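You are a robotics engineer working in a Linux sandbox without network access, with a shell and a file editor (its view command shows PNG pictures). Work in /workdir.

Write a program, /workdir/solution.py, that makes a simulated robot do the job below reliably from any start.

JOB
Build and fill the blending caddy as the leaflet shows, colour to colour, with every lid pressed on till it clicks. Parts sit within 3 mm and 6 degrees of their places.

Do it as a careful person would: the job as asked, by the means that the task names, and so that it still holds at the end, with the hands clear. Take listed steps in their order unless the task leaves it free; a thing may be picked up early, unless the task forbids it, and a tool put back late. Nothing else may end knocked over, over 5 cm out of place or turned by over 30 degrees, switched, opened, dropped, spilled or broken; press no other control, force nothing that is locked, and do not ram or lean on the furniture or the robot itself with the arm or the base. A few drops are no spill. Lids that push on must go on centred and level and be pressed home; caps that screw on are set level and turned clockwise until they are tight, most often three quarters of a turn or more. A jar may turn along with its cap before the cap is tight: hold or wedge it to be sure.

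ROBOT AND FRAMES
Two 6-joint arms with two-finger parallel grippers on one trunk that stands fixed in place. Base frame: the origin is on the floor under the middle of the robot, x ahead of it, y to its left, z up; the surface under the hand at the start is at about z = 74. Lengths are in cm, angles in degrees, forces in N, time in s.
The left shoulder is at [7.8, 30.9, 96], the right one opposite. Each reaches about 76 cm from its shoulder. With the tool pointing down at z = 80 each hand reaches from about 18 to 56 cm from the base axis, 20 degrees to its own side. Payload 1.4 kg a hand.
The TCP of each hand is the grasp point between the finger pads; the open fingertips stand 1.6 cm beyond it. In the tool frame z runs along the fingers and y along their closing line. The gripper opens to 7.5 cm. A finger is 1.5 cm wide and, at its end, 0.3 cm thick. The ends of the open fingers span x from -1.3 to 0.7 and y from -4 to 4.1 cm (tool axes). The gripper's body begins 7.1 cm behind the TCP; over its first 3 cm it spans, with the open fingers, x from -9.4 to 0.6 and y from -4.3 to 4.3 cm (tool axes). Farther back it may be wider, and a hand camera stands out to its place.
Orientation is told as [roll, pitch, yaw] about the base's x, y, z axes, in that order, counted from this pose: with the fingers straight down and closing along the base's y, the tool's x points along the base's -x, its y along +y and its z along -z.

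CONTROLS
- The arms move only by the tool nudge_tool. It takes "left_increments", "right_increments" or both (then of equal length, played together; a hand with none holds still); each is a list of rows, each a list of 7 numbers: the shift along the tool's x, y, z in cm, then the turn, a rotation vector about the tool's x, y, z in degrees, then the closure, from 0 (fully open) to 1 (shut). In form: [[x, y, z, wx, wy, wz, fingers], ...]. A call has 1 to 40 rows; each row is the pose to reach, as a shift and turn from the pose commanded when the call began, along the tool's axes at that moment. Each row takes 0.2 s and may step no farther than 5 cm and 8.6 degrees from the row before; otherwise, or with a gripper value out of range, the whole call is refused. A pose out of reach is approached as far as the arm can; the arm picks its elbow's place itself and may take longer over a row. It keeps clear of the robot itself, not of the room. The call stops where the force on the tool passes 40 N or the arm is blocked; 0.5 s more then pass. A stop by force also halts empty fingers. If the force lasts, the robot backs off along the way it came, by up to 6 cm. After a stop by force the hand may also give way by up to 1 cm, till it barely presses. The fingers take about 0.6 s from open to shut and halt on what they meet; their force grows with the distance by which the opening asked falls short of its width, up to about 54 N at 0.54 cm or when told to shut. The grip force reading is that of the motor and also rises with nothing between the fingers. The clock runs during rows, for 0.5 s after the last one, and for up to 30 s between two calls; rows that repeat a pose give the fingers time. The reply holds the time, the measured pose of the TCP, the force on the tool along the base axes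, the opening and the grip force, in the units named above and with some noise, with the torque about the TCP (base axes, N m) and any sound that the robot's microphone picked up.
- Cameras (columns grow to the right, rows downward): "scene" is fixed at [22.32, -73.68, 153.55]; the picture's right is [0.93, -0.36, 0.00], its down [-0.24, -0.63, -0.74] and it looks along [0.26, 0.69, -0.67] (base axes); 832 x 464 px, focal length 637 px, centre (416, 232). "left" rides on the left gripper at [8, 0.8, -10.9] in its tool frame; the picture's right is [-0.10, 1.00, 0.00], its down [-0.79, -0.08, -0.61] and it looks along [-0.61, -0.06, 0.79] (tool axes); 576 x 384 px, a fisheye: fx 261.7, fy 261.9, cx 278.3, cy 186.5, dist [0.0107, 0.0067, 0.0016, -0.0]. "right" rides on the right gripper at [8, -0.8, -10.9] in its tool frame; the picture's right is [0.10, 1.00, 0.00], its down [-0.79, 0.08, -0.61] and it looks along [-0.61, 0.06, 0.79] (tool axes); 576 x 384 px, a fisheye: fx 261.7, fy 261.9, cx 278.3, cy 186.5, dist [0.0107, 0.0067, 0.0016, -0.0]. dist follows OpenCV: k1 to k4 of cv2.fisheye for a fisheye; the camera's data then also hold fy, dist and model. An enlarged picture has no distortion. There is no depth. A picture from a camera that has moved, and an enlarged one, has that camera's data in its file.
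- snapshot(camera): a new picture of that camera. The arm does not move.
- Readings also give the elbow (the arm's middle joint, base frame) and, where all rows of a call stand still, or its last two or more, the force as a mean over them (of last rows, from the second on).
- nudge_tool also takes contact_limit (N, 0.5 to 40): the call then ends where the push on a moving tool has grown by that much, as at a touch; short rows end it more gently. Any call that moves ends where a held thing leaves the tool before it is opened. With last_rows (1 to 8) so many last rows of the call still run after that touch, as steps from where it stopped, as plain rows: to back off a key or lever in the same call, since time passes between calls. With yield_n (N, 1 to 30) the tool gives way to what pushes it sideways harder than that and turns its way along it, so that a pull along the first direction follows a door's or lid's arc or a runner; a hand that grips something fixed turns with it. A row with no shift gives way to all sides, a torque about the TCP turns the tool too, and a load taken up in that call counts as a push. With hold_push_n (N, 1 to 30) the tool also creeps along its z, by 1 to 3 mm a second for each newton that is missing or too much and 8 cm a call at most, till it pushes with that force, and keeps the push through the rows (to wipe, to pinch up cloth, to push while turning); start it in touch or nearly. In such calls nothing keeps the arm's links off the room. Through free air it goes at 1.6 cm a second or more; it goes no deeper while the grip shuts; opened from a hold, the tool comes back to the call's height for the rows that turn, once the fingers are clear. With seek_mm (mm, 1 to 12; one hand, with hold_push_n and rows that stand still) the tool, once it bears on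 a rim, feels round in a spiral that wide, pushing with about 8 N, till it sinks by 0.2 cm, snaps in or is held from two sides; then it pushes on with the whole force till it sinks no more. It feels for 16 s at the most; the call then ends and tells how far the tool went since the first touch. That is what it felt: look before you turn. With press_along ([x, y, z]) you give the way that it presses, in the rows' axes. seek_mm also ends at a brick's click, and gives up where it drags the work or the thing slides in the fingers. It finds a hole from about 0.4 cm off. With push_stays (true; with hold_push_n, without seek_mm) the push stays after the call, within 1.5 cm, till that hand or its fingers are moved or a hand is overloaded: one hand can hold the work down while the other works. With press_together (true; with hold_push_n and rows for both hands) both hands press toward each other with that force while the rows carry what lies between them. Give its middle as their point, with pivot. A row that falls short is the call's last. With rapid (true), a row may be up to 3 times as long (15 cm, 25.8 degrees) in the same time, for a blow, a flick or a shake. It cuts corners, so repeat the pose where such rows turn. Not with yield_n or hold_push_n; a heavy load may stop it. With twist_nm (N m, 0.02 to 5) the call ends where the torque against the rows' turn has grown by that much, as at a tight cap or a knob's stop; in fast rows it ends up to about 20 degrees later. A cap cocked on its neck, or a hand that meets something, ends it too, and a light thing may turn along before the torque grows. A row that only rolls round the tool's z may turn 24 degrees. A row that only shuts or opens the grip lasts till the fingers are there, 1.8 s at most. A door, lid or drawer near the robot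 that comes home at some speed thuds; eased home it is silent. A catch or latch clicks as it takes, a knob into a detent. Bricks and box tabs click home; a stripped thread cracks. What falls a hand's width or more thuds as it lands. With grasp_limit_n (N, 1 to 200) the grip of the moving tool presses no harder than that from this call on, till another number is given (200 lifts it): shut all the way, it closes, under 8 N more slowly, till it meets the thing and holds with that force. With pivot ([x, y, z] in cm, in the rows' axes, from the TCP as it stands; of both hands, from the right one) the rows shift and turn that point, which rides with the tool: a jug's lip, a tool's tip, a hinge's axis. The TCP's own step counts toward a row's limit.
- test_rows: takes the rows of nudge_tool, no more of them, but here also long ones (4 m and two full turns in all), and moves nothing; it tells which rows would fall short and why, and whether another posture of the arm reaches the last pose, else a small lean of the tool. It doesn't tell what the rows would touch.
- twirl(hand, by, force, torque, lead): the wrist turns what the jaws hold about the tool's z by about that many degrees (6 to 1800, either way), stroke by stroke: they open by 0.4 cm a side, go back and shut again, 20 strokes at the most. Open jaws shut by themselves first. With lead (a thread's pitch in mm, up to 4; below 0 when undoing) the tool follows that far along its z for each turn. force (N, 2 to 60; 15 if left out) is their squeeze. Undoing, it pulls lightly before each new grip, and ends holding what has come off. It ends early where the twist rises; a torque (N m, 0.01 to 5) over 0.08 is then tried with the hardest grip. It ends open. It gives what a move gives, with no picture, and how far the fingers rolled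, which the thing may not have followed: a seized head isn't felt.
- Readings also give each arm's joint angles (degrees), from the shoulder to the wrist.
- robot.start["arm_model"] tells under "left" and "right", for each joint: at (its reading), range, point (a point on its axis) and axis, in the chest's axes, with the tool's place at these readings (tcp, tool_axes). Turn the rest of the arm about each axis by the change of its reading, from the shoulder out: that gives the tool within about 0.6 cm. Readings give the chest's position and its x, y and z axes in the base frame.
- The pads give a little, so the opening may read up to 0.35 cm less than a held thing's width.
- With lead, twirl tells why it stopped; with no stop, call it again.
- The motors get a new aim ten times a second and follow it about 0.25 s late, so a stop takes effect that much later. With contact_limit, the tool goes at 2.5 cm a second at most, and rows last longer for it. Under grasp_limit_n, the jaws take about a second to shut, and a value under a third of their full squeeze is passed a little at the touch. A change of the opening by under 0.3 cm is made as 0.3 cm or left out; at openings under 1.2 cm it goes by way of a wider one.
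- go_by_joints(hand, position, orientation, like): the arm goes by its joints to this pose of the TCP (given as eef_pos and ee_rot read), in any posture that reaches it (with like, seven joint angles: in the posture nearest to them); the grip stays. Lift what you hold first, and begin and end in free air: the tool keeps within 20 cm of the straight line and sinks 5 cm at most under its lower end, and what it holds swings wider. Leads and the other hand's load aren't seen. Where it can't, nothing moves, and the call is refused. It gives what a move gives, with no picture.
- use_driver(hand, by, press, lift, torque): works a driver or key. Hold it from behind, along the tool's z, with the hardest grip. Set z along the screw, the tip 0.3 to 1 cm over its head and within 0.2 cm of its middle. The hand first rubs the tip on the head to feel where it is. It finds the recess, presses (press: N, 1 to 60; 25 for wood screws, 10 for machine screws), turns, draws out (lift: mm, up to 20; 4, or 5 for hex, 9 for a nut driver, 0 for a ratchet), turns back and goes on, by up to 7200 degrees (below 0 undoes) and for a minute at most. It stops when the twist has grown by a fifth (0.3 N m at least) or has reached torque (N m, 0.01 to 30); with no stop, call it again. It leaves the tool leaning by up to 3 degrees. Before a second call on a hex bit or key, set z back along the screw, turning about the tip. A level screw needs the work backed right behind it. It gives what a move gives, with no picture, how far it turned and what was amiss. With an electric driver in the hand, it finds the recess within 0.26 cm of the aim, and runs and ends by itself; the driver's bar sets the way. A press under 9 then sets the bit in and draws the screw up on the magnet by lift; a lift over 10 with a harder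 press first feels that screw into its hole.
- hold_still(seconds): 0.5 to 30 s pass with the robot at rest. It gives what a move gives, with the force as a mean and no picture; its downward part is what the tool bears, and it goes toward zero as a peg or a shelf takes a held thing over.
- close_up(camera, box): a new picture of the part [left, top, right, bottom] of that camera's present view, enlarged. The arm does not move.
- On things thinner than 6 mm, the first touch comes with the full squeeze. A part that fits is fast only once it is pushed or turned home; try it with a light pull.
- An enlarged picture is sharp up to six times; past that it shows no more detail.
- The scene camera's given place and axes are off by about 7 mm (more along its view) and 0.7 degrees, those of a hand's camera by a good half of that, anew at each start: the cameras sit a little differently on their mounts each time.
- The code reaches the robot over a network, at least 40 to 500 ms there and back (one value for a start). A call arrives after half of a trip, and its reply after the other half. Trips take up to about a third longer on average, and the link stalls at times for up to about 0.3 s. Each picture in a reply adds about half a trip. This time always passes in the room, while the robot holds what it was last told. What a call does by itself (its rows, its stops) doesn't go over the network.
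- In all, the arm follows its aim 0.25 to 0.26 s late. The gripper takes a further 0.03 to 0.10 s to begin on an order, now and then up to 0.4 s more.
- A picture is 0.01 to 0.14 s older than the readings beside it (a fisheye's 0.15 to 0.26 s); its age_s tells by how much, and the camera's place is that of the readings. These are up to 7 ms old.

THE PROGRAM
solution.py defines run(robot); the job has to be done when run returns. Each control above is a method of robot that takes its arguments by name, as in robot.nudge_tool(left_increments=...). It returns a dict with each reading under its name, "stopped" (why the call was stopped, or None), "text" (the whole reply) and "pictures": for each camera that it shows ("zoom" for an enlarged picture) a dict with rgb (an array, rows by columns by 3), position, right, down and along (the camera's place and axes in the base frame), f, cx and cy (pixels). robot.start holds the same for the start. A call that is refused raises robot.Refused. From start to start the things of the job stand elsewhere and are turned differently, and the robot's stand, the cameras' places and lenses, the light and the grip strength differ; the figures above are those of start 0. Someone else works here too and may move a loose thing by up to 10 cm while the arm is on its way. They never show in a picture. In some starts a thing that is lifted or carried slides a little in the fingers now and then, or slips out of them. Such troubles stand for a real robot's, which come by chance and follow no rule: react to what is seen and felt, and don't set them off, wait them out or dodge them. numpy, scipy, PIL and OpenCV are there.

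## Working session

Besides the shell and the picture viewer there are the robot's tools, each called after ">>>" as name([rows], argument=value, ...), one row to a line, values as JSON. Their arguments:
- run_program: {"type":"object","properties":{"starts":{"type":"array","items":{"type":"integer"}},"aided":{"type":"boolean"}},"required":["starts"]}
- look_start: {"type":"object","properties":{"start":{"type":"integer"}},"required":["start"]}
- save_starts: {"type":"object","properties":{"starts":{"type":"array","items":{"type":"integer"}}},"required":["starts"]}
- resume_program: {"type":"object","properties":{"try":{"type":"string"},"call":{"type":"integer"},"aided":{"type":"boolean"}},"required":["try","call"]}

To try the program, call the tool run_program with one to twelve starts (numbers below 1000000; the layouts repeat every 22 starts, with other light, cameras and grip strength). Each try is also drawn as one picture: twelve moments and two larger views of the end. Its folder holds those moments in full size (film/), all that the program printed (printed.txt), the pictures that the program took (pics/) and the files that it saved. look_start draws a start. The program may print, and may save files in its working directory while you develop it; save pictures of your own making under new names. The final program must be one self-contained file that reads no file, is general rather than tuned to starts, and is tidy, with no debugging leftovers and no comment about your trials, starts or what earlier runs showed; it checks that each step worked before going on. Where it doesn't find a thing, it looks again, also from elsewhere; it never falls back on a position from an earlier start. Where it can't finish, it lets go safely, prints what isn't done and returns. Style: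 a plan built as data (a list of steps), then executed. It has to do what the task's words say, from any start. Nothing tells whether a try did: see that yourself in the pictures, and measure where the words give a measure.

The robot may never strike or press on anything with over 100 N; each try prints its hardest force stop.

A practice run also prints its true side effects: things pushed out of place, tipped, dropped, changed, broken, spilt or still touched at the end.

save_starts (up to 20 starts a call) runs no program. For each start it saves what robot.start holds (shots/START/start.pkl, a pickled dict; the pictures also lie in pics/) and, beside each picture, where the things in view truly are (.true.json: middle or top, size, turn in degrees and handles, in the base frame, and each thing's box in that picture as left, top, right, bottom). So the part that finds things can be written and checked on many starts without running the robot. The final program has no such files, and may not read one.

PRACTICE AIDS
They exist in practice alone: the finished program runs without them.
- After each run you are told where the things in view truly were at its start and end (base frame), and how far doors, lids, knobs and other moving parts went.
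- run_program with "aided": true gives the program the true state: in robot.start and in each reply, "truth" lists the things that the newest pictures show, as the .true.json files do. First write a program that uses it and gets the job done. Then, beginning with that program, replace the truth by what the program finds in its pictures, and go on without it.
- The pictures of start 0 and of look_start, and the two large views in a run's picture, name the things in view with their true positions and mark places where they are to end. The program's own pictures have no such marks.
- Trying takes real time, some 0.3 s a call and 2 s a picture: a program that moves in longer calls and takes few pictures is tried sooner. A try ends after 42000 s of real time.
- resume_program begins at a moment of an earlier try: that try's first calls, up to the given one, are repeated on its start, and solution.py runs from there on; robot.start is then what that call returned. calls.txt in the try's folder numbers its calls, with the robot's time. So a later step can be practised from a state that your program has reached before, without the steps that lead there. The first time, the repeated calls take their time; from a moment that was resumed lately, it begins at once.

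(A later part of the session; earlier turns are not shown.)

View /workdir/dev/t2.png

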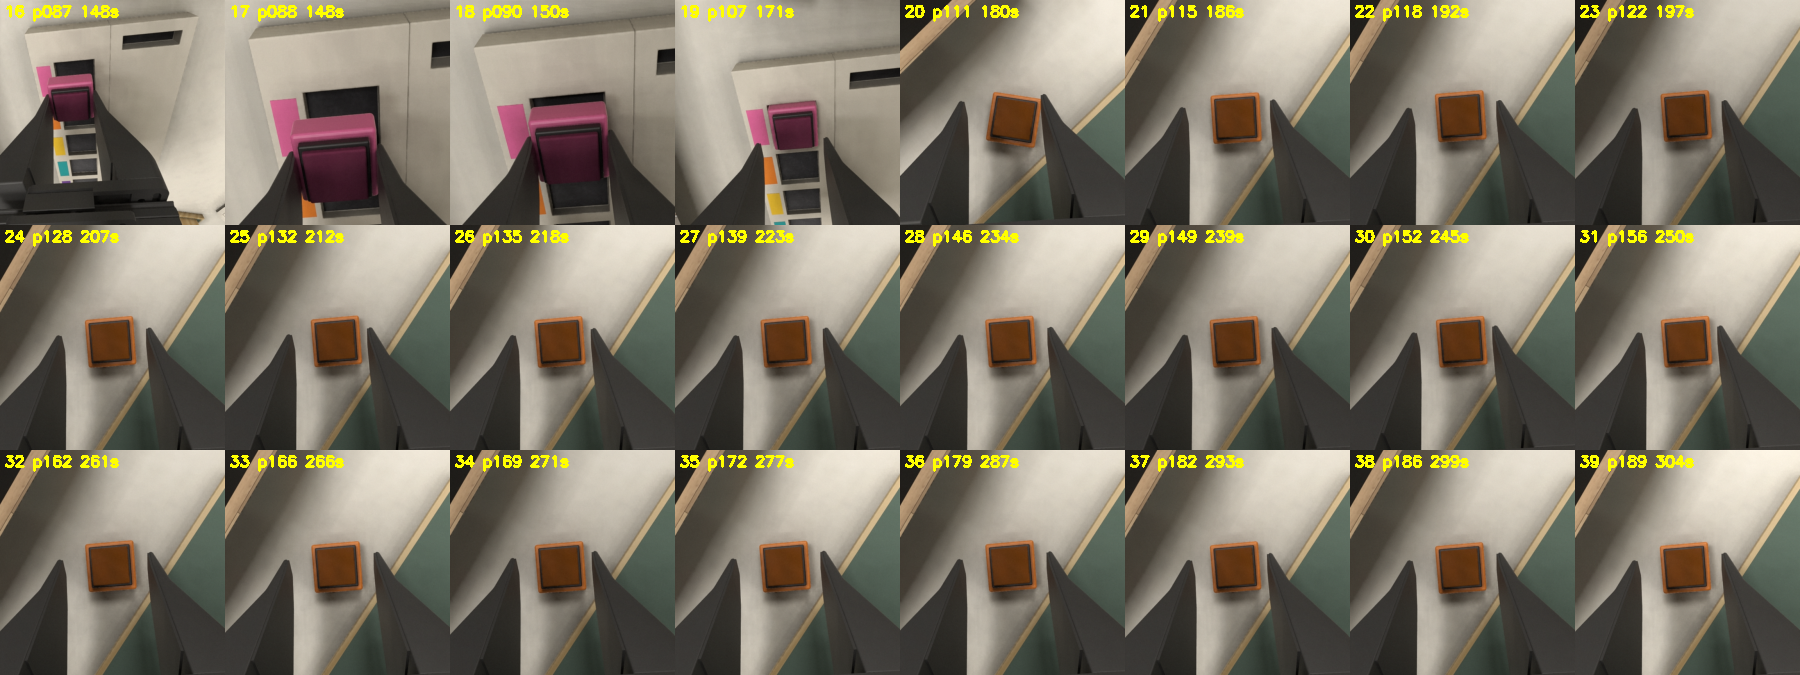

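```bash
cd /workdir/dev && cat mk.sh; ls; cat hook*.py 2>/dev/null | head -120; cat ../src/60_scene.py
```

```text
#!/bin/bash
# mk.sh [extra python line(s)]
cd /workdir; cat src/*.py dev/hook.py | python -c "
import sys
s=sys.stdin.read(); k='(plain.T * trust) @ plain)\n'; assert s.count(k)==1
print(s.replace(k,k+'        result.debug = (index, pixels + normals * place[rows, pick][:, None], normals, trust, hits / weights)\n'))" > solution.py; echo "$1" >> solution.py; python -c "
import ast;ast.parse(open('solution.py').read())"
a.txt
a1.py
arm0.py
arm1.py
b.txt
b1.py
b2.py
b3.py
c1.pkl
c1.py
c2.py
c3.py
c9.py
cal5.pkl
d1.py
d2.py
drops.py
e1.py
e2.py
e3.py
e30.py
e31.py
e32.py
e33.py
e34.py
e35.py
e4.py
e5.py
e6.py
e7.py
ed.py
edit1.py
edit2.py
edit3.py
edit4.py
ends.py
exp1.py
exp2.py
exp3.py
exp4.py
exp5.py
f1.py
f2.py
f3.py
f4.py
f5.py
f6.py
final.sh
g1.py
g2.py
g3.py
g4.py
g5.py
g6.py
h1.py
h2.py
hook.py
k1.py
k2.py
k3.py
k4.py
kin.py
knock.py
knocks.py
l1.py
l2.py
lay.py
leaf.py
leaflet.png
lean.py
lib.py
lint.py
mine_020_start1.pkl
mine_020_start6.pkl
mk.sh
mont.py
mont0.png
mont1.png
mont2.png
mont3.png
p1.py
path.pkl
pecks.py
pics.py
probe.py
r1.py
rect.py
resume.py
s1.py
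s3.py
s4.py
s5.py
seq.py
st.py
sum.py
swing.py
t.png
t1.png
t1.py
t10.py
t11.py
t12.py
t13.py
t14.py
t15.py
t16.py
t17.py
t2.png
t2.py
t3.out
t3.py
t4.py
t5.py
t9.py
tile.py
top.py
up.py
v0.py
vm.py
vs.py

# ================= development hook =================
import pickle, time, os, traceback
np.set_printoptions(precision=2,suppress=True,linewidth=200)
_log=open('log.txt','w'); _print=print
def print(*a,**k):
    k.pop('flush',0); _print(*a,**k,file=_log,flush=True)
    if str(a[0]).startswith(('Not done','Done') if D.quiet else ('Trying','Sliding','Looking','Not done','Done')): _print(*a)
class D: n=0; fits=[]; truth=None; B=None; t0=time.time(); views=[]; keep=True
def mm(s): return '[%s|%s]'%(' '.join('%.1f'%(10*x) for x in s[:3]),' '.join('%.1f'%deg(x) for x in s[3:]))
_fit=fit
def fit(view,shape,guess,sigma,solids=(),*a,**k):
    f=_fit(view,shape,guess,sigma,solids,*a,**k); view.last=(shape,f,solids); return f
def _draw(view):
    im=np.clip(255*(np.maximum(view.image,0)/max(0.5,np.percentile(view.image,99)))**0.75,0,255).astype('u1')[:,:,::-1].copy()
    for shape,f,solids in view.shown:
        idx,P,px,*_=visible_edges(view,shape,f.T,solids); hit=dict(zip(f.debug[0],f.debug[4])) if hasattr(f,'debug') else {}
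        for i,p in zip(idx,px): cv2.circle(im,(int(p[0]*8),int(p[1]*8)),8,(0,255,0) if hit.get(i,0)>0.5 else (0,0,255),-1,cv2.LINE_AA,3)
    cv2.imwrite('v%03d.jpg'%view.n,im,[1,88])
_enl=Arm.enlarge
def enlarge(self,box):
    rb=self.robot; box_=box
    class R:
        def close_up(s,**k):
            r=rb.close_up(**k); D.truth=r.get('truth'); D.pic=r['pictures']['zoom']; return r
    self.robot=R()
    try: v=_enl(self,box)
    finally: self.robot=rb
    D.n+=1; v.n=D.n; v.shown=[]; v.side=self.side
    if D.keep:
        p=dict(D.pic); p['rgb']=cv2.imencode('.jpg',p['rgb'],[1,97])[1]
        pickle.dump(dict(pic=p,side=self.side,white=self.white,T=v.T,tool=self.T,q=v.q,gap=v.gap,truth=D.truth,state=_state()),open('v%03d.pkl'%D.n,'wb'))
    return v
def _state():
    B=D.B; return dict(base=B.base.local,parts={k:(p.local,getattr(p.carrier,'side',None) or (p.carrier and 'base')) for k,p in B.scene.parts.items()},
        trays=[(s.vertices,T) for s,T in B.scene.trays],rack=[(s.vertices,T) for s,T in B.scene.rack],arms={a.side:(a.offsets,a.mount,a.root) for a in B.arms})
Arm.enlarge=enlarge
def _see(name):
    old=getattr(Builder,name)
    def new(self,view,*a,**k):
        p=self.base if name=='see_caddy' else a[0]; T0=p.T; view.last=None
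        try: return old(self,view,*a,**k)
        finally:
            if view.last and p.local is not None:
                shape,f,solids=view.last
                if name=='see_seated': return_=None
                view.shown.append(view.last); _draw(view); s=between(T0,f.T if name=='see_seated' else p.T)
                if name=='see_held' and p.carrier is not None: R=p.carrier.T[:3,:3]; s=np.r_[R.T@s[:3],R.T@s[3:]]
                print(f'    v{view.n} {name[4:]} {f.share:.2f}/{f.count:.0f} {mm(s)}')
    setattr(Builder,name,new)
for _n in('see_caddy','see_held','see_loose'): _see(_n)
_rec=Scene.recognise
def recognise(self,part,view,*a):
    t=time.process_time(); f=_rec(self,part,view,*a)
    if hasattr(f,'debug'): view.shown.append((part.shape,f,self.blockers([part]))); _draw(view)
    print(f'    v{view.n} recognise {part.name} {f.share:.2f}/{f.count:.0f} at',apply(f.T,part.centre),'tilt %.0f'%deg(tilt_of(f.T)),'cpu %.1f'%(time.process_time()-t),true_abs(part)); return f
Scene.recognise=recognise
def true_name(part):
    w=part.name.split(); return 'tool rail' if w[0]=='rail' else 'wooden upright' if w[1]=='upright' else w[0]+' '+{'cube':'ink cube','lid':'lid','blender':'mini blender'}[w[1]]
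def true_abs(part): return ' '.join(f"TRUE {t['centre']} tilt {t['tilt']}" for t in D.truth or () if t['name']==true_name(part))
def true_rel(part):
    if not D.truth: return ''
    nm=true_name(part)
    b=[t for t in D.truth if t['name']=='caddy base']; c=[t for t in D.truth if t['name']==nm]
    if not b or not c: return ''
    B=flat(*b[0]['centre'][:2],76,rad(b[0]['yaw'])); o=[]
    for t in c: o.append((apply(inv(B),t['centre'])-part.seat[:3,3]-Z*t['size'][2]/2,t))
    d,t=min(o,key=lambda e:norm(e[0])); return f" TRUE {10*d} yaw {(t['yaw']-b[0]['yaw']+45)%90-45:.0f} tilt {t['tilt']}"
_lu=Builder.line_up
def line_up(self,part,seat):
    v=_lu(self,part,seat); print('   line',mm(between(seat,inv(self.base.T)@part.T)),true_rel(part)); return v
Builder.line_up=line_up
_ss=Builder.see_seated
def see_seated(self,view,part):
    r=_ss(self,view,part); view.shown.append((part.shape,r[0],self.scene.blockers([part]))); _draw(view); print(f'   v{view.n} seated',f'{r[0].share:.2f}/{r[0].count:.0f}',mm(r[1]),true_rel(part)); return r
Builder.see_seated=see_seated
_lo=Builder.lower
def lower(arm,T,entry,force):
    h=_lo(arm,T,entry,force); print('   lower %.2f of %.2f'%(h,entry),mm(between(T,arm.T)),'F',arm.force.round(1)); return h
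Builder.lower=staticmethod(lower)
_play=Arm.play
def play(self,path,**o):
    try: _play(self,path,**o)
    except Trouble as e: print('   !play',e); raise
    finally:
        extra=[l for l in self.reply['text'].split('\n') if l.startswith('heard')]
        if extra: print('   heard',extra,'F',self.force.round(1))
        if D.verbose and D.verbose(): print('      .',len(path),self.T[:3,3],'lead',deg(self.aim-self.q).round(1),'F',self.force.round(1),'gap',self.gap,'J',self.reply[self.side+'_joint angles'],'aim',deg(self.aim).round(1))
Arm.play=play
def _in(*names):
    import sys; f=sys._getframe()
    while f:
        if f.f_code.co_name in names: return True
        f=f.f_back
D.verbose=None
def _step(name):
    old=getattr(Builder,name)
    def new(self,*a,**k):
        D.B=self; print(f'{name} {getattr(a[0],"name","") if a else ""} t={max(x.reply["t"] for x in self.arms):.0f} real={time.time()-D.t0:.0f} cpu={time.process_time():.0f}',flush=True); return old(self,*a,**k)
    setattr(Builder,name,new)
for _n in('draw_out','drag','pick','insert','press','search','lay_down','review','look_over','look_all_over'): _step(_n)
_bg=Planner.best_grip
def best_grip(self,*a,**k):
    t=time.process_time(); g=_bg(self,*a,**k)
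    if g is None: print('   no grip',a[1].T[:3,3],'tilt %.0f'%deg(tilt_of(a[1].T)),'cpu %.1f'%(time.process_time()-t)); return g
    print(f'   grip {"" if g.direct else "REGRIP "}set {self.setting(g.arm,a[1],g.G,g.width).cost:.1f} cpu {time.process_time()-t:.1f} {g.arm.side} pitch {-deg(tilt_of(g.G@pose(DOWN)))*np.sign(g.G[2,0]):.0f} width {g.width} open {g.opening:.1f} cost {g.cost:.1f} at',a[1].T[:3,3],'tilt %.0f'%deg(tilt_of(a[1].T))); return g
Planner.best_grip=best_grip
_init=Builder.__init__
def init(self,robot): D.B=self; _init(self,robot)
Builder.__init__=init
D.drop=0; D.dropped=set(); D.quiet=False
_swing=Arm.swing
def swing(self,postures,pace=3.5,rest=2):
    p=D.B.load(self) if hasattr(D.B,'scene') else None
    if not hasattr(D,'rng'): D.rng=np.random.default_rng(int(abs(self.robot.start['left_eef_pos'][0])*100)+getattr(D,'seed',0))
    if p and p.name not in D.dropped and _in('insert'):
        D.dropped.add(p.name)
        if D.rng.random()<D.drop*(2 if p.kind in(UPRIGHT,RAIL) else 1):
            path=[]
            for q in postures: path+=self.ramp(path[-1] if path else self.aim,q,pace)
# ---------------------------------------------------------------- the table

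CELL = 0.5
LEVELS = (TABLE + 0.5, BASE_TOP, BASE_TOP + 1.7, BASE_TOP + 7.3)  # the tops on which a fallen part may lie
GRID = np.stack(np.meshgrid(np.arange(14, 72, CELL), np.arange(-62, 62, CELL), 0.0, indexing="ij"), -1)[:, :, 0]


def cell_of(points):
    return np.clip(np.rint((points[..., :2] - GRID[0, 0, :2]) / CELL), 0, np.array(GRID.shape[:2]) - 1).astype(int)


def footprint(points, margin=0.0):
    """The cells of the map that lie under these points' hull or within a margin of it."""
    mask = np.ones(GRID.shape[:2], np.uint8)
    cv2.fillConvexPoly(mask, cv2.convexHull(cell_of(points)[:, ::-1].astype(np.int32)), 0)
    return cv2.distanceTransform(mask, cv2.DIST_L2, 5) * CELL <= margin


def depth_in(mask):
    """For each cell, how far it lies inside the mask (below zero: outside)."""
    inner, outer = (cv2.distanceTransform(m.astype(np.uint8), cv2.DIST_L2, 5) for m in (mask, ~mask))
    return (inner - outer + np.where(mask, -0.5, 0.5)) * CELL


def vote(views, height, test):
    """For each cell, in what share of the views that show it its colour at this height passes the test."""
    points, yes, total = GRID + Z * height, 0, 0
    for view in views:
        steep = unit(view.eye - points)[..., 2] > 0.5
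        seen = steep & view.shows(points.reshape(-1, 3)).reshape(steep.shape)
        yes, total = yes + seen * test(view.colours(points)), total + seen
    return yes / np.maximum(total, 1)


def slab(points, margin, top):
    """The smallest level box round these points, as a shape and its pose."""
    centre, size, angle = cv2.minAreaRect(points[:, :2].astype(np.float32))
    size = np.r_[np.add(size, 2 * margin), top - TABLE]
    return box(size, (0, 0, -size[2] / 2)), flat(*centre, top, rad(angle))


def find_leaflet(views):
    """The board that leans behind the work, by its two rows of drawings, as a list of shape and pose."""
    lean, columns = rot(Y * rad(29)), (15, 5, -5, -15)
    inked = [(0, y + aside, z) for y in columns for z in (5.5, 8, 19) for aside in (-2, 2)]
    blank = [(0, y + aside, z) for y in columns for z in (1.8, 15.2, 24) for aside in (-2, 2)]
    feet = np.array([(x, y, TABLE) for x in np.arange(48, 86, 1.5) for y in np.arange(-40, 46, 1.5)])
    yaws = rad(np.arange(-40, 41, 5))
    scores = np.zeros((len(yaws), len(feet)))
    for view, (k, yaw) in itertools.product(views, enumerate(yaws)):
        for points, sign in ((inked, 1), (blank, -1)):
            scores[k] += sign * view.lookup(view.ink, feet[:, None] + points @ (rot(Z * yaw) @ lean).T).mean(1)
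    k, foot = np.unravel_index(scores.argmax(), scores.shape)
    board = box((3, 45, 33), (0, 0, 15))
    return [(board, pose(rot(Z * yaws[k]) @ lean, feet[foot]))] if scores.max() > 0.8 else []


class Scene:
    """What is known of the things on the table."""

    def __init__(self):
        self.base = Part("base", None, base_shape(), np.eye(4))
        self.parts = {part.name: part for part in kit()}
        self.trays, self.rack, self.leaflet = [], [], []
        self.bare = self.mats = self.table = np.ones(GRID.shape[:2], bool)

    def chart(self, views):
        """Finds the leaflet, the trays, the bare table round the base, and so the table's extent."""
        self.leaflet = find_leaflet(views)
        mat = depth_in(vote(views, MAT, lambda hsv: likeness(hsv, "mat") > 0.5) > 0.45) > 0.7
        count, labels = cv2.connectedComponents((depth_in(mat) > -4).astype(np.uint8))
        mats = [GRID[mat & (labels == k)] for k in range(1, count)]
        self.trays, self.mats = [slab(cells, 1.3, MAT) for cells in mats if len(cells) * CELL ** 2 > 60], mat
        plain = vote(views, TABLE, lambda hsv: (hsv[..., 1] < 0.13) & (hsv[..., 2] > 0.36)) > 0.45
        plain |= footprint(apply(self.base.T, self.base.shape.points), 1.0)
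        labels = cv2.connectedComponents((depth_in(plain) > 1).astype(np.uint8))[1]
        self.bare = depth_in(labels == labels[tuple(cell_of(self.base.T[:3, 3]))]) > -1.2
        trays = [apply(T, shape.points) for shape, T in self.trays]
        self.table = footprint(np.vstack([GRID[self.bare], *trays]), 0.0)
        for points in trays + [apply(T, shape.points) for shape, T in self.leaflet]:
            self.bare &= ~footprint(points)

    def loose(self, without=()):
        return [part for part in self.parts.values()
                if part.carrier is None and part.local is not None and part not in without]

    def seat_of(self, part):
        """A part's seat in the base's frame, moved along with the part that is to bear it."""
        support = self.parts.get(part.support)
        if support is None or support.carrier is not self.base:
            return part.seat
        return levelled(support.local, 0) @ inv(levelled(support.seat, 0)) @ part.seat

    def caddy(self, without=(), awaited=None):
        """The base and what has been set on it, as one shape.

        Edges at which two parts touch are left out, and those that an awaited part is to meet count the most.
        """
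        parts = [part for part in self.parts.values() if part.carrier is self.base and part not in without]
        whole = joined([(self.base.shape, np.eye(4))] + [(part.shape, part.local) for part in parts])
        owners = np.repeat([self.base] + parts, [len(part.shape.rows) for part in [self.base] + parts])
        points, weights = whole.rows[:, :3], whole.rows[:, 15]
        for part in parts:
            weights *= np.where(owners == part, 0.3, ~part.touches(points, part.local))
        if awaited:
            weights[awaited.touches(points, self.seat_of(awaited))] *= 6
        whole.rows = whole.rows[weights > 0]
        return whole

    def ground(self):
        """What fingertips may come very close to."""
        base = [(self.base.shape, self.base.T)] if self.base.local is not None else []
        return joined([(TABLETOP, np.eye(4))] + base + self.trays + self.rack + self.leaflet)

    def things(self, without=()):
        """The parts that are in no hand."""
        parts = self.loose(without)
        parts += [part for part in self.parts.values() if part.carrier is self.base and part not in without]
        return joined([(TABLETOP, shift(-9 * Z))] + [(part.shape, part.T) for part in parts])

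    def fixtures(self, without=()):
        """The solids of the parts that are in no hand, and of the rack."""
        return self.things(without).solids[1:] + [solid for shape, T in self.rack for solid in placed(shape.solids, T)]

    def blockers(self, without=()):
        """The solids that may hide a part from a camera."""
        there = self.base.local is not None and self.base not in without
        return self.fixtures(without) + (placed(self.base.shape.solids, self.base.T) if there else [])

    def taken(self, points, without=()):
        """Which of these points are in or just over another known thing."""
        solids = self.fixtures(without)
        return np.min([outside(points, solid) for solid in solids] or [np.full(len(points), 9)], axis=0) < 0.25

    def vacant(self, cells, without=()):
        """For each cell of the map, how far it lies inside these cells and from the loose parts."""
        cells = cells & self.table & (GRID[..., 0] > 20)
        for part in self.loose(without):
            cells = cells & ~footprint(apply(part.T, part.shape.points), 0.5)
        return depth_in(cells)

    def clearings(self, part):
        """Spots near a part's seat where there is room to lay it down, each with the map of that room."""
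        seat, spots = (self.base.T @ part.seat)[:3, 3], []
        beside = ~footprint(apply(self.base.T, self.base.shape.points), 0.5)
        for cells, height in ((self.bare, TABLE), (self.mats, MAT)):
            depth = self.vacant(cells & beside, [part])
            spots += [(spot + Z * height, depth) for spot in GRID[::8, ::8][depth[::8, ::8] > 3.2]]
        return sorted(spots, key=lambda entry: norm(entry[0] - seat))[:24]

    def lying(self, part, T):
        """The ways in which a small part seen at T may lie: flat, or leaning on the edge of a tray."""
        for shape, tray in self.trays:
            local, half = apply(inv(tray), T[:3, 3])[:2], shape.points[:, :2].max(0)
            out = local - np.clip(local, 1 - half, half - 1)
            if norm(out) < 3.5:
                leaning = turned(levelled(T, TABLE + 0.65), np.cross(Z, unit(tray[:3, :2] @ out)) * rad(20), T[:3, 3])
                return [levelled(T, MAT)] + [leaning] * int(norm(out) > 0) + [levelled(T, TABLE)] * int(norm(out) > 2)
        return [levelled(T, TABLE)]

    def posts(self, views):
        """The likeliest poses of boards that stand on a tray, by where all views see wood at several heights."""
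        wood = np.mean([vote(views, MAT + height, lambda hsv: likeness(hsv, "wood")) for height in (2, 3.5, 5, 6.5)], 0)
        free = (depth_in(self.mats) > -3) & ~self.taken((GRID + Z * (MAT + 3)).reshape(-1, 3)).reshape(wood.shape)
        yaws, board, found = rad(np.arange(0, 180, 10)), np.linspace(-2 * Y, 2 * Y, 7), []
        cells = GRID[free]
        scores = np.zeros((len(yaws), len(cells)))
        for (k, yaw), (x, weight) in itertools.product(enumerate(yaws), ((0, 1), (-2, -0.3), (2, -0.3))):
            scores[k] += weight * wood[tuple(cell_of(cells[:, None] + (board + X * x) @ rot(Z * yaw).T).T)].mean(0)
        while len(found) < 5 and scores.size and scores.max() > 0.3:
            k, cell = np.unravel_index(scores.argmax(), scores.shape)
            found.append(flat(*cells[cell, :2], MAT, yaws[k]))
            scores[:, norm(cells - cells[cell], axis=1) < 4] = 0
        return found

    def guesses(self, part, views, cells):
        """The merit, view and pose of each fit of a part that is worth a closer look."""
        rest, small = shift(Z * part.kind.foot), part.kind in (CUBE, LID)
        spots = GRID[cells]
        spots = spots[~self.taken(spots + apply(rest, part.centre), [part])]
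        solids, fits = self.blockers([part]), []
        posts = self.posts(views) if part.kind is UPRIGHT else []
        if part.kind is BLENDER:
            solids = solids + [hull(corners((200, 200, 1), Z * (part.kind.foot + HANDLE - 0.9)))]
        for view in views:
            for T in posts or candidates(view, part.shape, rest, spots, 2 if part.kind is RAIL else 4, solids):
                for guess in self.lying(part, T) if small else [T]:
                    found = fit(view, part.shape, guess, spread(0.4, 0.3, 5 if small else 1.5, 7), solids)
                    if found.good(0.4, 20):
                        fits.append((merit(found) - 0.005 * norm(view.eye - T[:3, 3]), view, found.T))
        return fits

    def spot(self, parts, views, cells):
        """Gives each of these parts the likeliest place on these cells that no other part has."""
        ranked = []
        for part in parts:
            part.put(None)
        for part in parts:
            fits = self.guesses(part, views, cells)
            for score, view, T in fits:
                backing = [s for s, other, U in fits if other is not view and norm(U[:2, 3] - T[:2, 3]) < 1.8]
                ranked.append((score + 0.4 * max(backing + [0.2]), part, T))
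        for _, part, T in sorted(ranked, key=lambda entry: -entry[0]):
            if part.local is None and not self.taken(apply(T, part.centre)[None])[0]:
                part.put(T)

    def sightings(self, part, view, spots, count):
        """Rough poses in which a part may have come to rest on these spots, by the colours in a view."""
        solids, below = self.blockers([part]), self.below(part)
        rests = [shift(Z * height) for height in (part.kind.foot, BASE_TOP + part.seat[2, 3])]
        rests += [raised(T, level) for T in part.rests() for level in LEVELS]
        found = []
        for rest in rests:
            for T in candidates(view, part.shape, rest, spots, count, solids):
                new = all(apart(T, other) > 1 for other in found)
                if new and room(below, part.shape, T) < 1.3 and not self.buried(part, T):
                    found.append(T)
        return found

    def below(self, part):
        return joined([(self.ground(), np.eye(4)), (self.things([part]), np.eye(4))])

    def buried(self, part, T):
        """Whether a part at T would have its middle inside something else."""
        return clearance(apply(T, part.centre)[None], [*TABLETOP.solids, *self.blockers([part])]) < -0.15

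    def recognise(self, part, view, around, radius):
        """The best fit in a near view of a part that may lie in any way within a radius of a point."""
        solids, below = self.blockers([part]), self.below(part)
        spots = GRID[self.table & (norm(GRID[..., :2] - around[:2], axis=2) < radius)]

        def tried(T, turn):
            middle = apply(T, part.centre)
            sigma = hinged(np.eye(3), T[:3, 3] - middle) @ spread(0.3, 1, 6, 4 if part.kind is RAIL else 9)
            sigma[:3, 2] = 1.2 * unit(middle - view.eye)
            found = fit(view, part.shape, turned(T, turn, middle), sigma, solids)
            afloat = max(room(below, part.shape, found.T), TABLE - apply(found.T, part.shape.points)[:, 2].min())
            found.share *= np.clip(1.8 - afloat, 0, 1) * (not self.buried(part, found.T))
            return found

        fits = [Fit(np.eye(4))]
        for T in self.sightings(part, view, spots, 3):
            yaws = range(0, 360, 180 if part.kind is UPRIGHT else 30) if 0.5 < tilt_of(T) < 2 else (0, 30, 60)
            fits += [tried(T, Z * rad(yaw)) for yaw in yaws[:1 if part.kind is RAIL else None]]
            if max(fits, key=evidence).good(0.9, 150):
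                break
        for _ in range(2):
            leads = sorted(fits, key=lambda found: found.count * found.share)[-3:]
            if not max(fits, key=evidence).good(0.9, 100):
                leans = [rot(Z * k * math.pi / 4) @ X * rad(8 if part.kind is RAIL else 20) for k in range(8)]
                fits += [tried(lead.T, lean) for lead in leads for lean in leans if lead.good(0.3, 10)]
        return max(fits, key=evidence)

    def hints(self, part, views):
        """A few points at which wide views show something like a part that is lying in any way."""
        solids, points = self.blockers([part]), []
        fits = [fit(view, part.shape, T, spread(0.5, 0.6, 5, 10), solids)
                for view in views for T in self.sightings(part, view, GRID[self.table], 2)]
        for found in sorted(fits, key=lambda found: found.count * found.share, reverse=True):
            point = apply(found.T, part.centre)
            if all(norm(point - other) > 5 for other in points):
                points.append(point)
        return points[:3]

    def spot_all(self, views):
        """Finds the rail, the blenders that hang side by side in their rack, and then the rest."""
        blenders = [part for part in self.parts.values() if part.kind is BLENDER]
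        self.spot([self.parts["rail"]] + blenders, views, self.table)
        seen = {part: part.T[:3, 3] for part in blenders if part.local is not None}
        rows = [[part for part in seen if norm(seen[part] - point) < 20] for point in seen.values()]
        row = max(rows, key=len, default=[])
        if len(row) > 2:
            self.spot([part for part in blenders if part not in row], views,
                      footprint(np.array([seen[part] for part in row]), 6))
            feet = np.array([part.T[:3, 3] for part in blenders if part.local is not None])
            along = np.linalg.svd(feet[:, :2] - feet[:, :2].mean(0))[2][0]
            top = flat(*feet[:, :2].mean(0), np.median(feet[:, 2]) + HANDLE, math.atan2(along[1], along[0]))
            self.rack = [(box((25, 4.4, 7), -3.5 * Z), top)]
        self.spot([part for part in self.parts.values() if part.kind in (CUBE, LID, UPRIGHT)], views, self.table)


TABLETOP = box((200, 200, 10), (0, 0, TABLE - 5))
```

```bash
cd /workdir/dev && sed -n 120,200p hook.py; ./mk.sh "
_bg2=Planner.best_grip
def best_grip(self,*a,**k):
    D.grip=_bg2(self,*a,**k); D.before=a[1].T; return D.grip
Planner.best_grip=best_grip
_sn=Builder.see_neighbours
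def see_neighbours(self,view,part):
    _sn(self,view,part); g=D.grip; T=part.T@g.G
    _print('check',part.name,'apart %.2f'%apart(D.before,part.T),'clear %.2f'%room(self.scene.things([part]),hand_shape(round(g.opening,1)),T),'slack %.1f'%deg(slack(g.arm.joints(T))),deg(g.arm.joints(T)),'at',part.T[:3,3],'tilt %.0f'%deg(tilt_of(part.T)),'cost %.1f'%g.cost,g.direct)
Builder.see_neighbours=see_neighbours
PLAN[:]=PLAN[:2]+[replace(PLAN[3],tries=1)]
"
```

```text
            for q in postures: path+=self.ramp(path[-1] if path else self.aim,q,pace)
            k=int(D.rng.integers(1,len(path)+1)); self.play(path[:k])
            self.closure=max(0,1-(self.gap+1.5)/OPEN); self.play((path[k:]+path[-1:]*3)[:2]); self.play([self.aim]*3); self.closure=1.0
            print('DROP',p.name,'from',p.middle,'at',k,'of',len(path))
            raise Trouble('TEST DROP')
    return _swing(self,postures,pace,rest)
Arm.swing=swing
_perform=perform
def perform(builder,step):
    ok=_perform(builder,step)
    if not ok: print('Not done STEP',step.words)
    return ok
_run=run
def run(robot):
    try: _run(robot)
    except Exception: print('CRASH',traceback.format_exc()); raise
    print('END t=%.0f real=%.0f cpu=%.0f'%(max(a.reply['t'] for a in D.B.arms),time.time()-D.t0,time.process_time()))
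```

>>> run_program(starts=[129])

```text
start 129: the program ran to its end; ended at 128 s after 60 calls; force stops 0; side effects: none; picture: runs/058_start129/film.png
truly, at the start (base frame, cm): caddy base middle [43.1, 2.0, 75.0], turned -98.0 degrees; pink ink cube middle [35.7, 27.4, 75.9], turned 59.0 degrees; pink mini blender middle [46.2, -34.9, 80.0], turned -102.0 degrees; orange ink cube middle [22.8, 33.0, 75.0], turned -53.0 degrees; orange mini blender middle [49.1, -21.4, 80.0], turned -102.0 degrees; yellow ink cube middle [51.2, 35.0, 75.6], turned -94.0 degrees; yellow mini blender middle [45.2, -39.4, 80.0], turned -102.0 degrees; teal ink cube middle [38.7, 42.6, 75.9], turned -98.0 degrees; teal mini blender middle [48.1, -25.9, 80.0], turned -102.0 degrees; purple ink cube middle [35.8, 36.6, 75.9], turned 49.0 degrees; purple mini blender middle [47.1, -30.4, 80.0], turned -102.0 degrees; wooden upright middle [39.6, -22.6, 79.3], turned -102.0 degrees; wooden upright middle [37.1, -34.4, 79.3], turned -102.0 degrees; tool rail middle [30.2, -26.8, 76.2], turned -102.0 degrees; pink lid middle [49.4, 19.8, 75.4], turned 144.0 degrees; orange lid middle [31.8, 42.5, 75.4], turned -139.0 degrees
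truly, at the end (base frame, cm): caddy base middle [31.6, 1.2, 75.0], turned -89.0 degrees; pink ink cube middle [35.7, 27.4, 75.9], turned 59.0 degrees; pink mini blender middle [46.2, -34.9, 80.0], turned -102.0 degrees; orange ink cube middle [22.8, 33.0, 75.0], turned -53.0 degrees; orange mini blender middle [49.1, -21.4, 80.0], turned -102.0 degrees; yellow ink cube middle [51.2, 35.0, 75.6], turned -94.0 degrees; yellow mini blender middle [45.2, -39.4, 80.0], turned -102.0 degrees; teal ink cube middle [38.7, 42.6, 75.9], turned -98.0 degrees; teal mini blender middle [48.1, -25.9, 80.0], turned -102.0 degrees; purple ink cube middle [35.8, 36.6, 75.9], turned 49.0 degrees; purple mini blender middle [47.1, -30.4, 80.0], turned -102.0 degrees; wooden upright middle [39.6, -22.6, 79.3], turned -102.0 degrees; wooden upright middle [37.1, -34.4, 79.3], turned -102.0 degrees; tool rail middle [30.2, -26.8, 76.2], turned -102.0 degrees; pink lid middle [49.4, 19.8, 75.4], turned 144.0 degrees; orange lid middle [31.8, 42.5, 75.4], turned -139.0 degrees
Trying to set the orange ink cube in its pocket: the orange cube lay where it could not be gripped.
Not done STEP set the orange ink cube in its pocket
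Not done: set the orange ink cube in its pocket
```

```bash
cd /workdir && cp bak/solution_056.py solution.py; cat runs/058_start129/log.txt; cat src/40_chain.py; sed -n 1,140p src/55_parts.py
```

```text
drag  t=48 real=50 cpu=20
    v13 caddy 0.97/437 [-1.9 -2.8 2.1|-0.2 0.3 -0.2]
   lower -0.29 of 0.00 [-1.1 -0.7 -2.9|-0.0 0.3 -0.1] F [0.6 0.8 5.5]
    v14 caddy 0.98/445 [3.6 0.1 3.9|-0.3 0.5 0.4]
pick orange cube t=115 real=105 cpu=21
   no grip [22.08 32.55 74.02] tilt 4 cpu 1.7
draw_out orange cube t=115 real=107 cpu=23
Trying to set the orange ink cube in its pocket: the orange cube lay where it could not be gripped.
Not done STEP set the orange ink cube in its pocket
Not done: set the orange ink cube in its pocket
END t=128 real=113 cpu=23
# ---------------------------------------------------------------- kinematics

# Joints: azimuth, shoulder, elbow, wrist pitch, wrist yaw, roll.
SHOULDER, UPPER_ARM, FOREARM, CRANK, WRIST = 2.0, 26.4, 25.225, rad(13.76), 7.4
WRIST_TO_TCP = np.array([4.4, 0, 16.63])
LOWEST, HIGHEST = rad([-140, -88, 2, -88, -88, -118]), rad([140, 118, 175, 88, 88, 118])
LEAST_BEND = rad(9)
DOWN = np.diag([-1.0, 1.0, -1.0])


def chain(root, q):
    """The tool's pose, and a point on and the direction of each joint's axis."""
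    out = np.array([math.cos(q[0]), math.sin(q[0]), 0])
    across = np.array([-out[1], out[0], 0])
    pitch = q[1] + q[2] + q[3]
    points = [root, root + SHOULDER * out]
    for length, angle in ((UPPER_ARM, q[1]), (FOREARM, q[1] + q[2] - CRANK), (WRIST, pitch)):
        points.append(points[-1] + length * (math.sin(angle) * out + math.cos(angle) * Z))
    wrist = rot(Z * q[0]) @ rot(Y * pitch)
    R = wrist @ rot(X * q[4]) @ rot(Z * q[5])
    axes = [Z, across, across, across, wrist[:, 0], R[:, 2]]
    return pose(R, points[-1] + R @ WRIST_TO_TCP), np.array(points + points[-1:]), np.array(axes)


def jacobian(root, q):
    T, points, axes = chain(root, q)
    return np.vstack([np.cross(axes, T[:3, 3] - points).T, axes.T])


def solve(root, T):
    """The joints for a pose of the tool; out of reach, the elbow comes out straight."""
    x, y, z = T[:3, 3] - T[:3, :3] @ WRIST_TO_TCP - root
    azimuth = math.atan2(y, x)
    M = rot(-Z * azimuth) @ T[:3, :3]
    pitch = math.atan2(M[0, 2], M[2, 2]) % (2 * math.pi)
    r, z = math.hypot(x, y) - SHOULDER - WRIST * math.sin(pitch), z - WRIST * math.cos(pitch)
    bend = math.acos(max(-1, min(1, (r * r + z * z - UPPER_ARM ** 2 - FOREARM ** 2) / (2 * UPPER_ARM * FOREARM))))
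    shoulder = math.atan2(r, z) - math.atan2(FOREARM * math.sin(bend), UPPER_ARM + FOREARM * math.cos(bend))
    return np.array([azimuth, shoulder, bend + CRANK, pitch - shoulder - bend - CRANK,
                     -math.asin(max(-1, min(1, M[1, 2]))), math.atan2(M[1, 0], M[1, 1])])


def slack(q):
    """How far the joints stay from their stops, and the arm from its full stretch."""
    return min((q - LOWEST).min(), (HIGHEST - q).min(), (q[2] - CRANK - LEAST_BEND) / 3)


# ---------------------------------------------------------------- the parts

# The base's origin is the middle of its top; that of every other part is the middle of its foot.
MAT, BASE_TOP = TABLE + 0.9, TABLE + 2.0
PITCH, POCKET_ROW, SLOT_ROW, SLOT_X = 4.2, -2.9, 3.3, 11.2
POCKET_DEPTH, SLOT_DEPTH, CUBE_BODY, SHOULDER_HEIGHT, HANDLE = 0.6, 1.3, 1.4, 7.6, 5.37
COLUMNS = {colour: (k - 2) * PITCH for k, colour in enumerate(COLOURS)}


def base_shape():
    shape = Shape(0.3)
    shape.block((0, 0, -1), (25.2, 13, 2), "any", foot=False, weight=0.3)
    for colour in sorted(COLUMNS, key=lambda colour: abs(COLUMNS[colour])):
        label = (COLUMNS[colour], -5.54, 0.03)
        shape.patch((COLUMNS[colour], POCKET_ROW, 0), (3.43, 3.43), "dark")
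        shape.patch(label, (3, 1.2), colour)
        shape.tints.append((colour, corners((3, 1.2, 0.06), label)))
    for x in (-SLOT_X, SLOT_X):
        shape.patch((x, SLOT_ROW, 0), (1.085, 4.485), "dark")
    return shape.done()


def cube_shape(colour):
    shape = Shape(0.14)
    shape.block((0, 0, 0.7), (3.3, 3.3, 1.4), colour, radius=0.16)
    shape.block((0, 0, 1.5), (2.71, 2.71, 0.6), "dark", radius=0.085, foot=False)
    shape.seam((0, 0, 1.4), (2.71, 2.71), "dark")
    shape.block((0, 0, 1.89), (2.39, 2.39, 0.38), colour, radius=0.06, foot=False)
    shape.seam((0, 0, 1.8), (2.39, 2.39), colour)
    return shape.done(colour)


def lid_shape(colour):
    shape = Shape(0.14)
    shape.block((0, 0, 0.55), (3.3, 3.3, 1.1), colour, radius=0.07)
    shape.disc((0, 0, 1.125), 1.054, "light")
    shape.disc((0, 0, 1.125), 0.742, "light", sign=-1)
    return shape.done(colour)


def upright_shape():
    shape = Shape(0.18)
    shape.block((0, 0, 3.8), (0.98, 4.39, 7.6), "wood")
    shape.block((0, 0, 8.2), (0.98, 1.98, 1.2), "wood", foot=False)
    return shape.done("wood")


def rail_shape():
    shape = Shape(0.25)
    shape.block((0, 0, 0.5), (24.8, 4.19, 1.0), "wood")
    for face, z in ((Z, 1), (-Z, 0)):
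        for x in COLUMNS.values():
            shape.disc((x, 0, z), 0.845, "any", face)
        for x in (-SLOT_X, SLOT_X):
            shape.patch((x, 0, z), (1.15, 2.1), "any", face)
    return shape.done("wood")


def blender_shape(colour):
    shape = Shape(0.14)
    shape.drum(6.9, 7.5, 1.26, colour, (Z,))
    shape.drum(HANDLE, 6.9, 1.3, "wood", (-Z,))
    for point, along, out in shape.around(Z * 6.9, 1.26):
        shape.add(point, along, out, -Z, PAINT, colour)
    for point, along, out in shape.around(Z * 0.02, 0.36):
        shape.add(point, along, -Z, out, CORNER, "dark")
    for low, high in (((1.0, 0.7), (2.3, 0.68)), ((2.3, 0.68), (3.6, 0.6)), ((3.6, 0.6), (4.4, 0.66))):
        shape.flank(low, high, "dark")
    shape.column(0.6, HANDLE, 0.59)
    shape.column(0, 0.6, 0.36)
    return shape.done(colour)


@dataclass(frozen=True)
class Pinch:
    """A place to grip a part: the middle of the stretch that is gripped, and the line along which the fingers close."""
    middle: np.ndarray
    across: np.ndarray
    width: float
    bite: float
    cost: float = 0.0


@dataclass(frozen=True, eq=False)
class Kind:
    """How a sort of part is handled."""
    turns: int      # the number of ways round that it fits
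    entry: float    # the height above its place at which it first meets the caddy
    home: float     # the height below which it has surely gone in
    play: float     # how far to the side of its place it may seem to be when it sits there
    foot: float     # the height of its foot where it is laid out
    pinches: list
    squeeze: float  # newtons
    rests: tuple    # for each way that it can be put on the table: its turn from upright, in degrees about x and y
    lean: float = 5.0   # by how many degrees it may seem to be turned when it sits in its place
    share: float = 0.6  # the share of its visible edges that must be found there


def flatwise(height):
    """Pinches of top and foot, for a part that stands on its edge."""
    return [Pinch(np.array((0, 1.2, height / 2)), across, height, 0.9, 10) for across in (Z, -Z)]


ANY_FACE = ((0, 0), (0, 90), (0, 180))
BOARD_PINCHES = [Pinch(Z * height, across, width, 2.0, 6.4 - height) for height in (6.4, 3.8, 1.3)
                 for across, width in ((X, 0.98), (Y, 4.39))]
CUBE = Kind(4, POCKET_DEPTH, 0.33, 0.28, MAT, [Pinch(Z * 1.0, Y, 3.3, 0.8), *flatwise(2.05)], 25, ANY_FACE)
LID = Kind(4, 0.68, 0.37, 0.28, MAT, [Pinch(Z * 0.67, Y, 3.3, 0.9), *flatwise(1.1)], 25, ANY_FACE)
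UPRIGHT = Kind(2, SLOT_DEPTH, 0.2, 0.28, MAT, BOARD_PINCHES, 50, ((0, 0), (0, 90), (90, 0)), 2.8, 0.72)
RAIL = Kind(2, 1.2, 0.2, 0.28, MAT + 0.8, [Pinch(Z * 0.5, Y, 4.19, 1.2), *flatwise(1.0)], 45,
            ((0, 0), (45, 0), (90, 0)))
BLENDER = Kind(16, HANDLE, 3, 0.4, MAT + 1.4, [Pinch(Z * 6.55, Y, 2.6, 1.6), Pinch(Z * 1.8, Y, 1.35, 1.2, 4.5)], 20,
               ((0, 82), (0, 55), (0, 180)))


@dataclass(eq=False)
class Part:
    """A part, its seat in the base's frame, what bears it there, and where it is: loose, in a hand or on the base."""
    name: str
    kind: Kind
    shape: Shape
    seat: np.ndarray
    support: str = ""
    local: np.ndarray = None
    carrier: object = None
    last: np.ndarray = None  # where it was when it went missing
    regrips: int = 0         # how often it has been laid down on its way
    due: bool = False        # the plan has come to it
    clicked: bool = False    # a lid has been heard to snap on
    fast: bool = False       # it has been seen to sit in its place, and a lid has clicked
    fumbles: list = field(default_factory=list)  # poses of the tool at which a hand did not get hold of it

    @property
    def T(self):
        return self.local if self.carrier is None else self.carrier.T @ self.local

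    def put(self, T, carrier=None):
        self.local, self.carrier = T if carrier is None else inv(carrier.T) @ T, carrier

    def lose(self):
```

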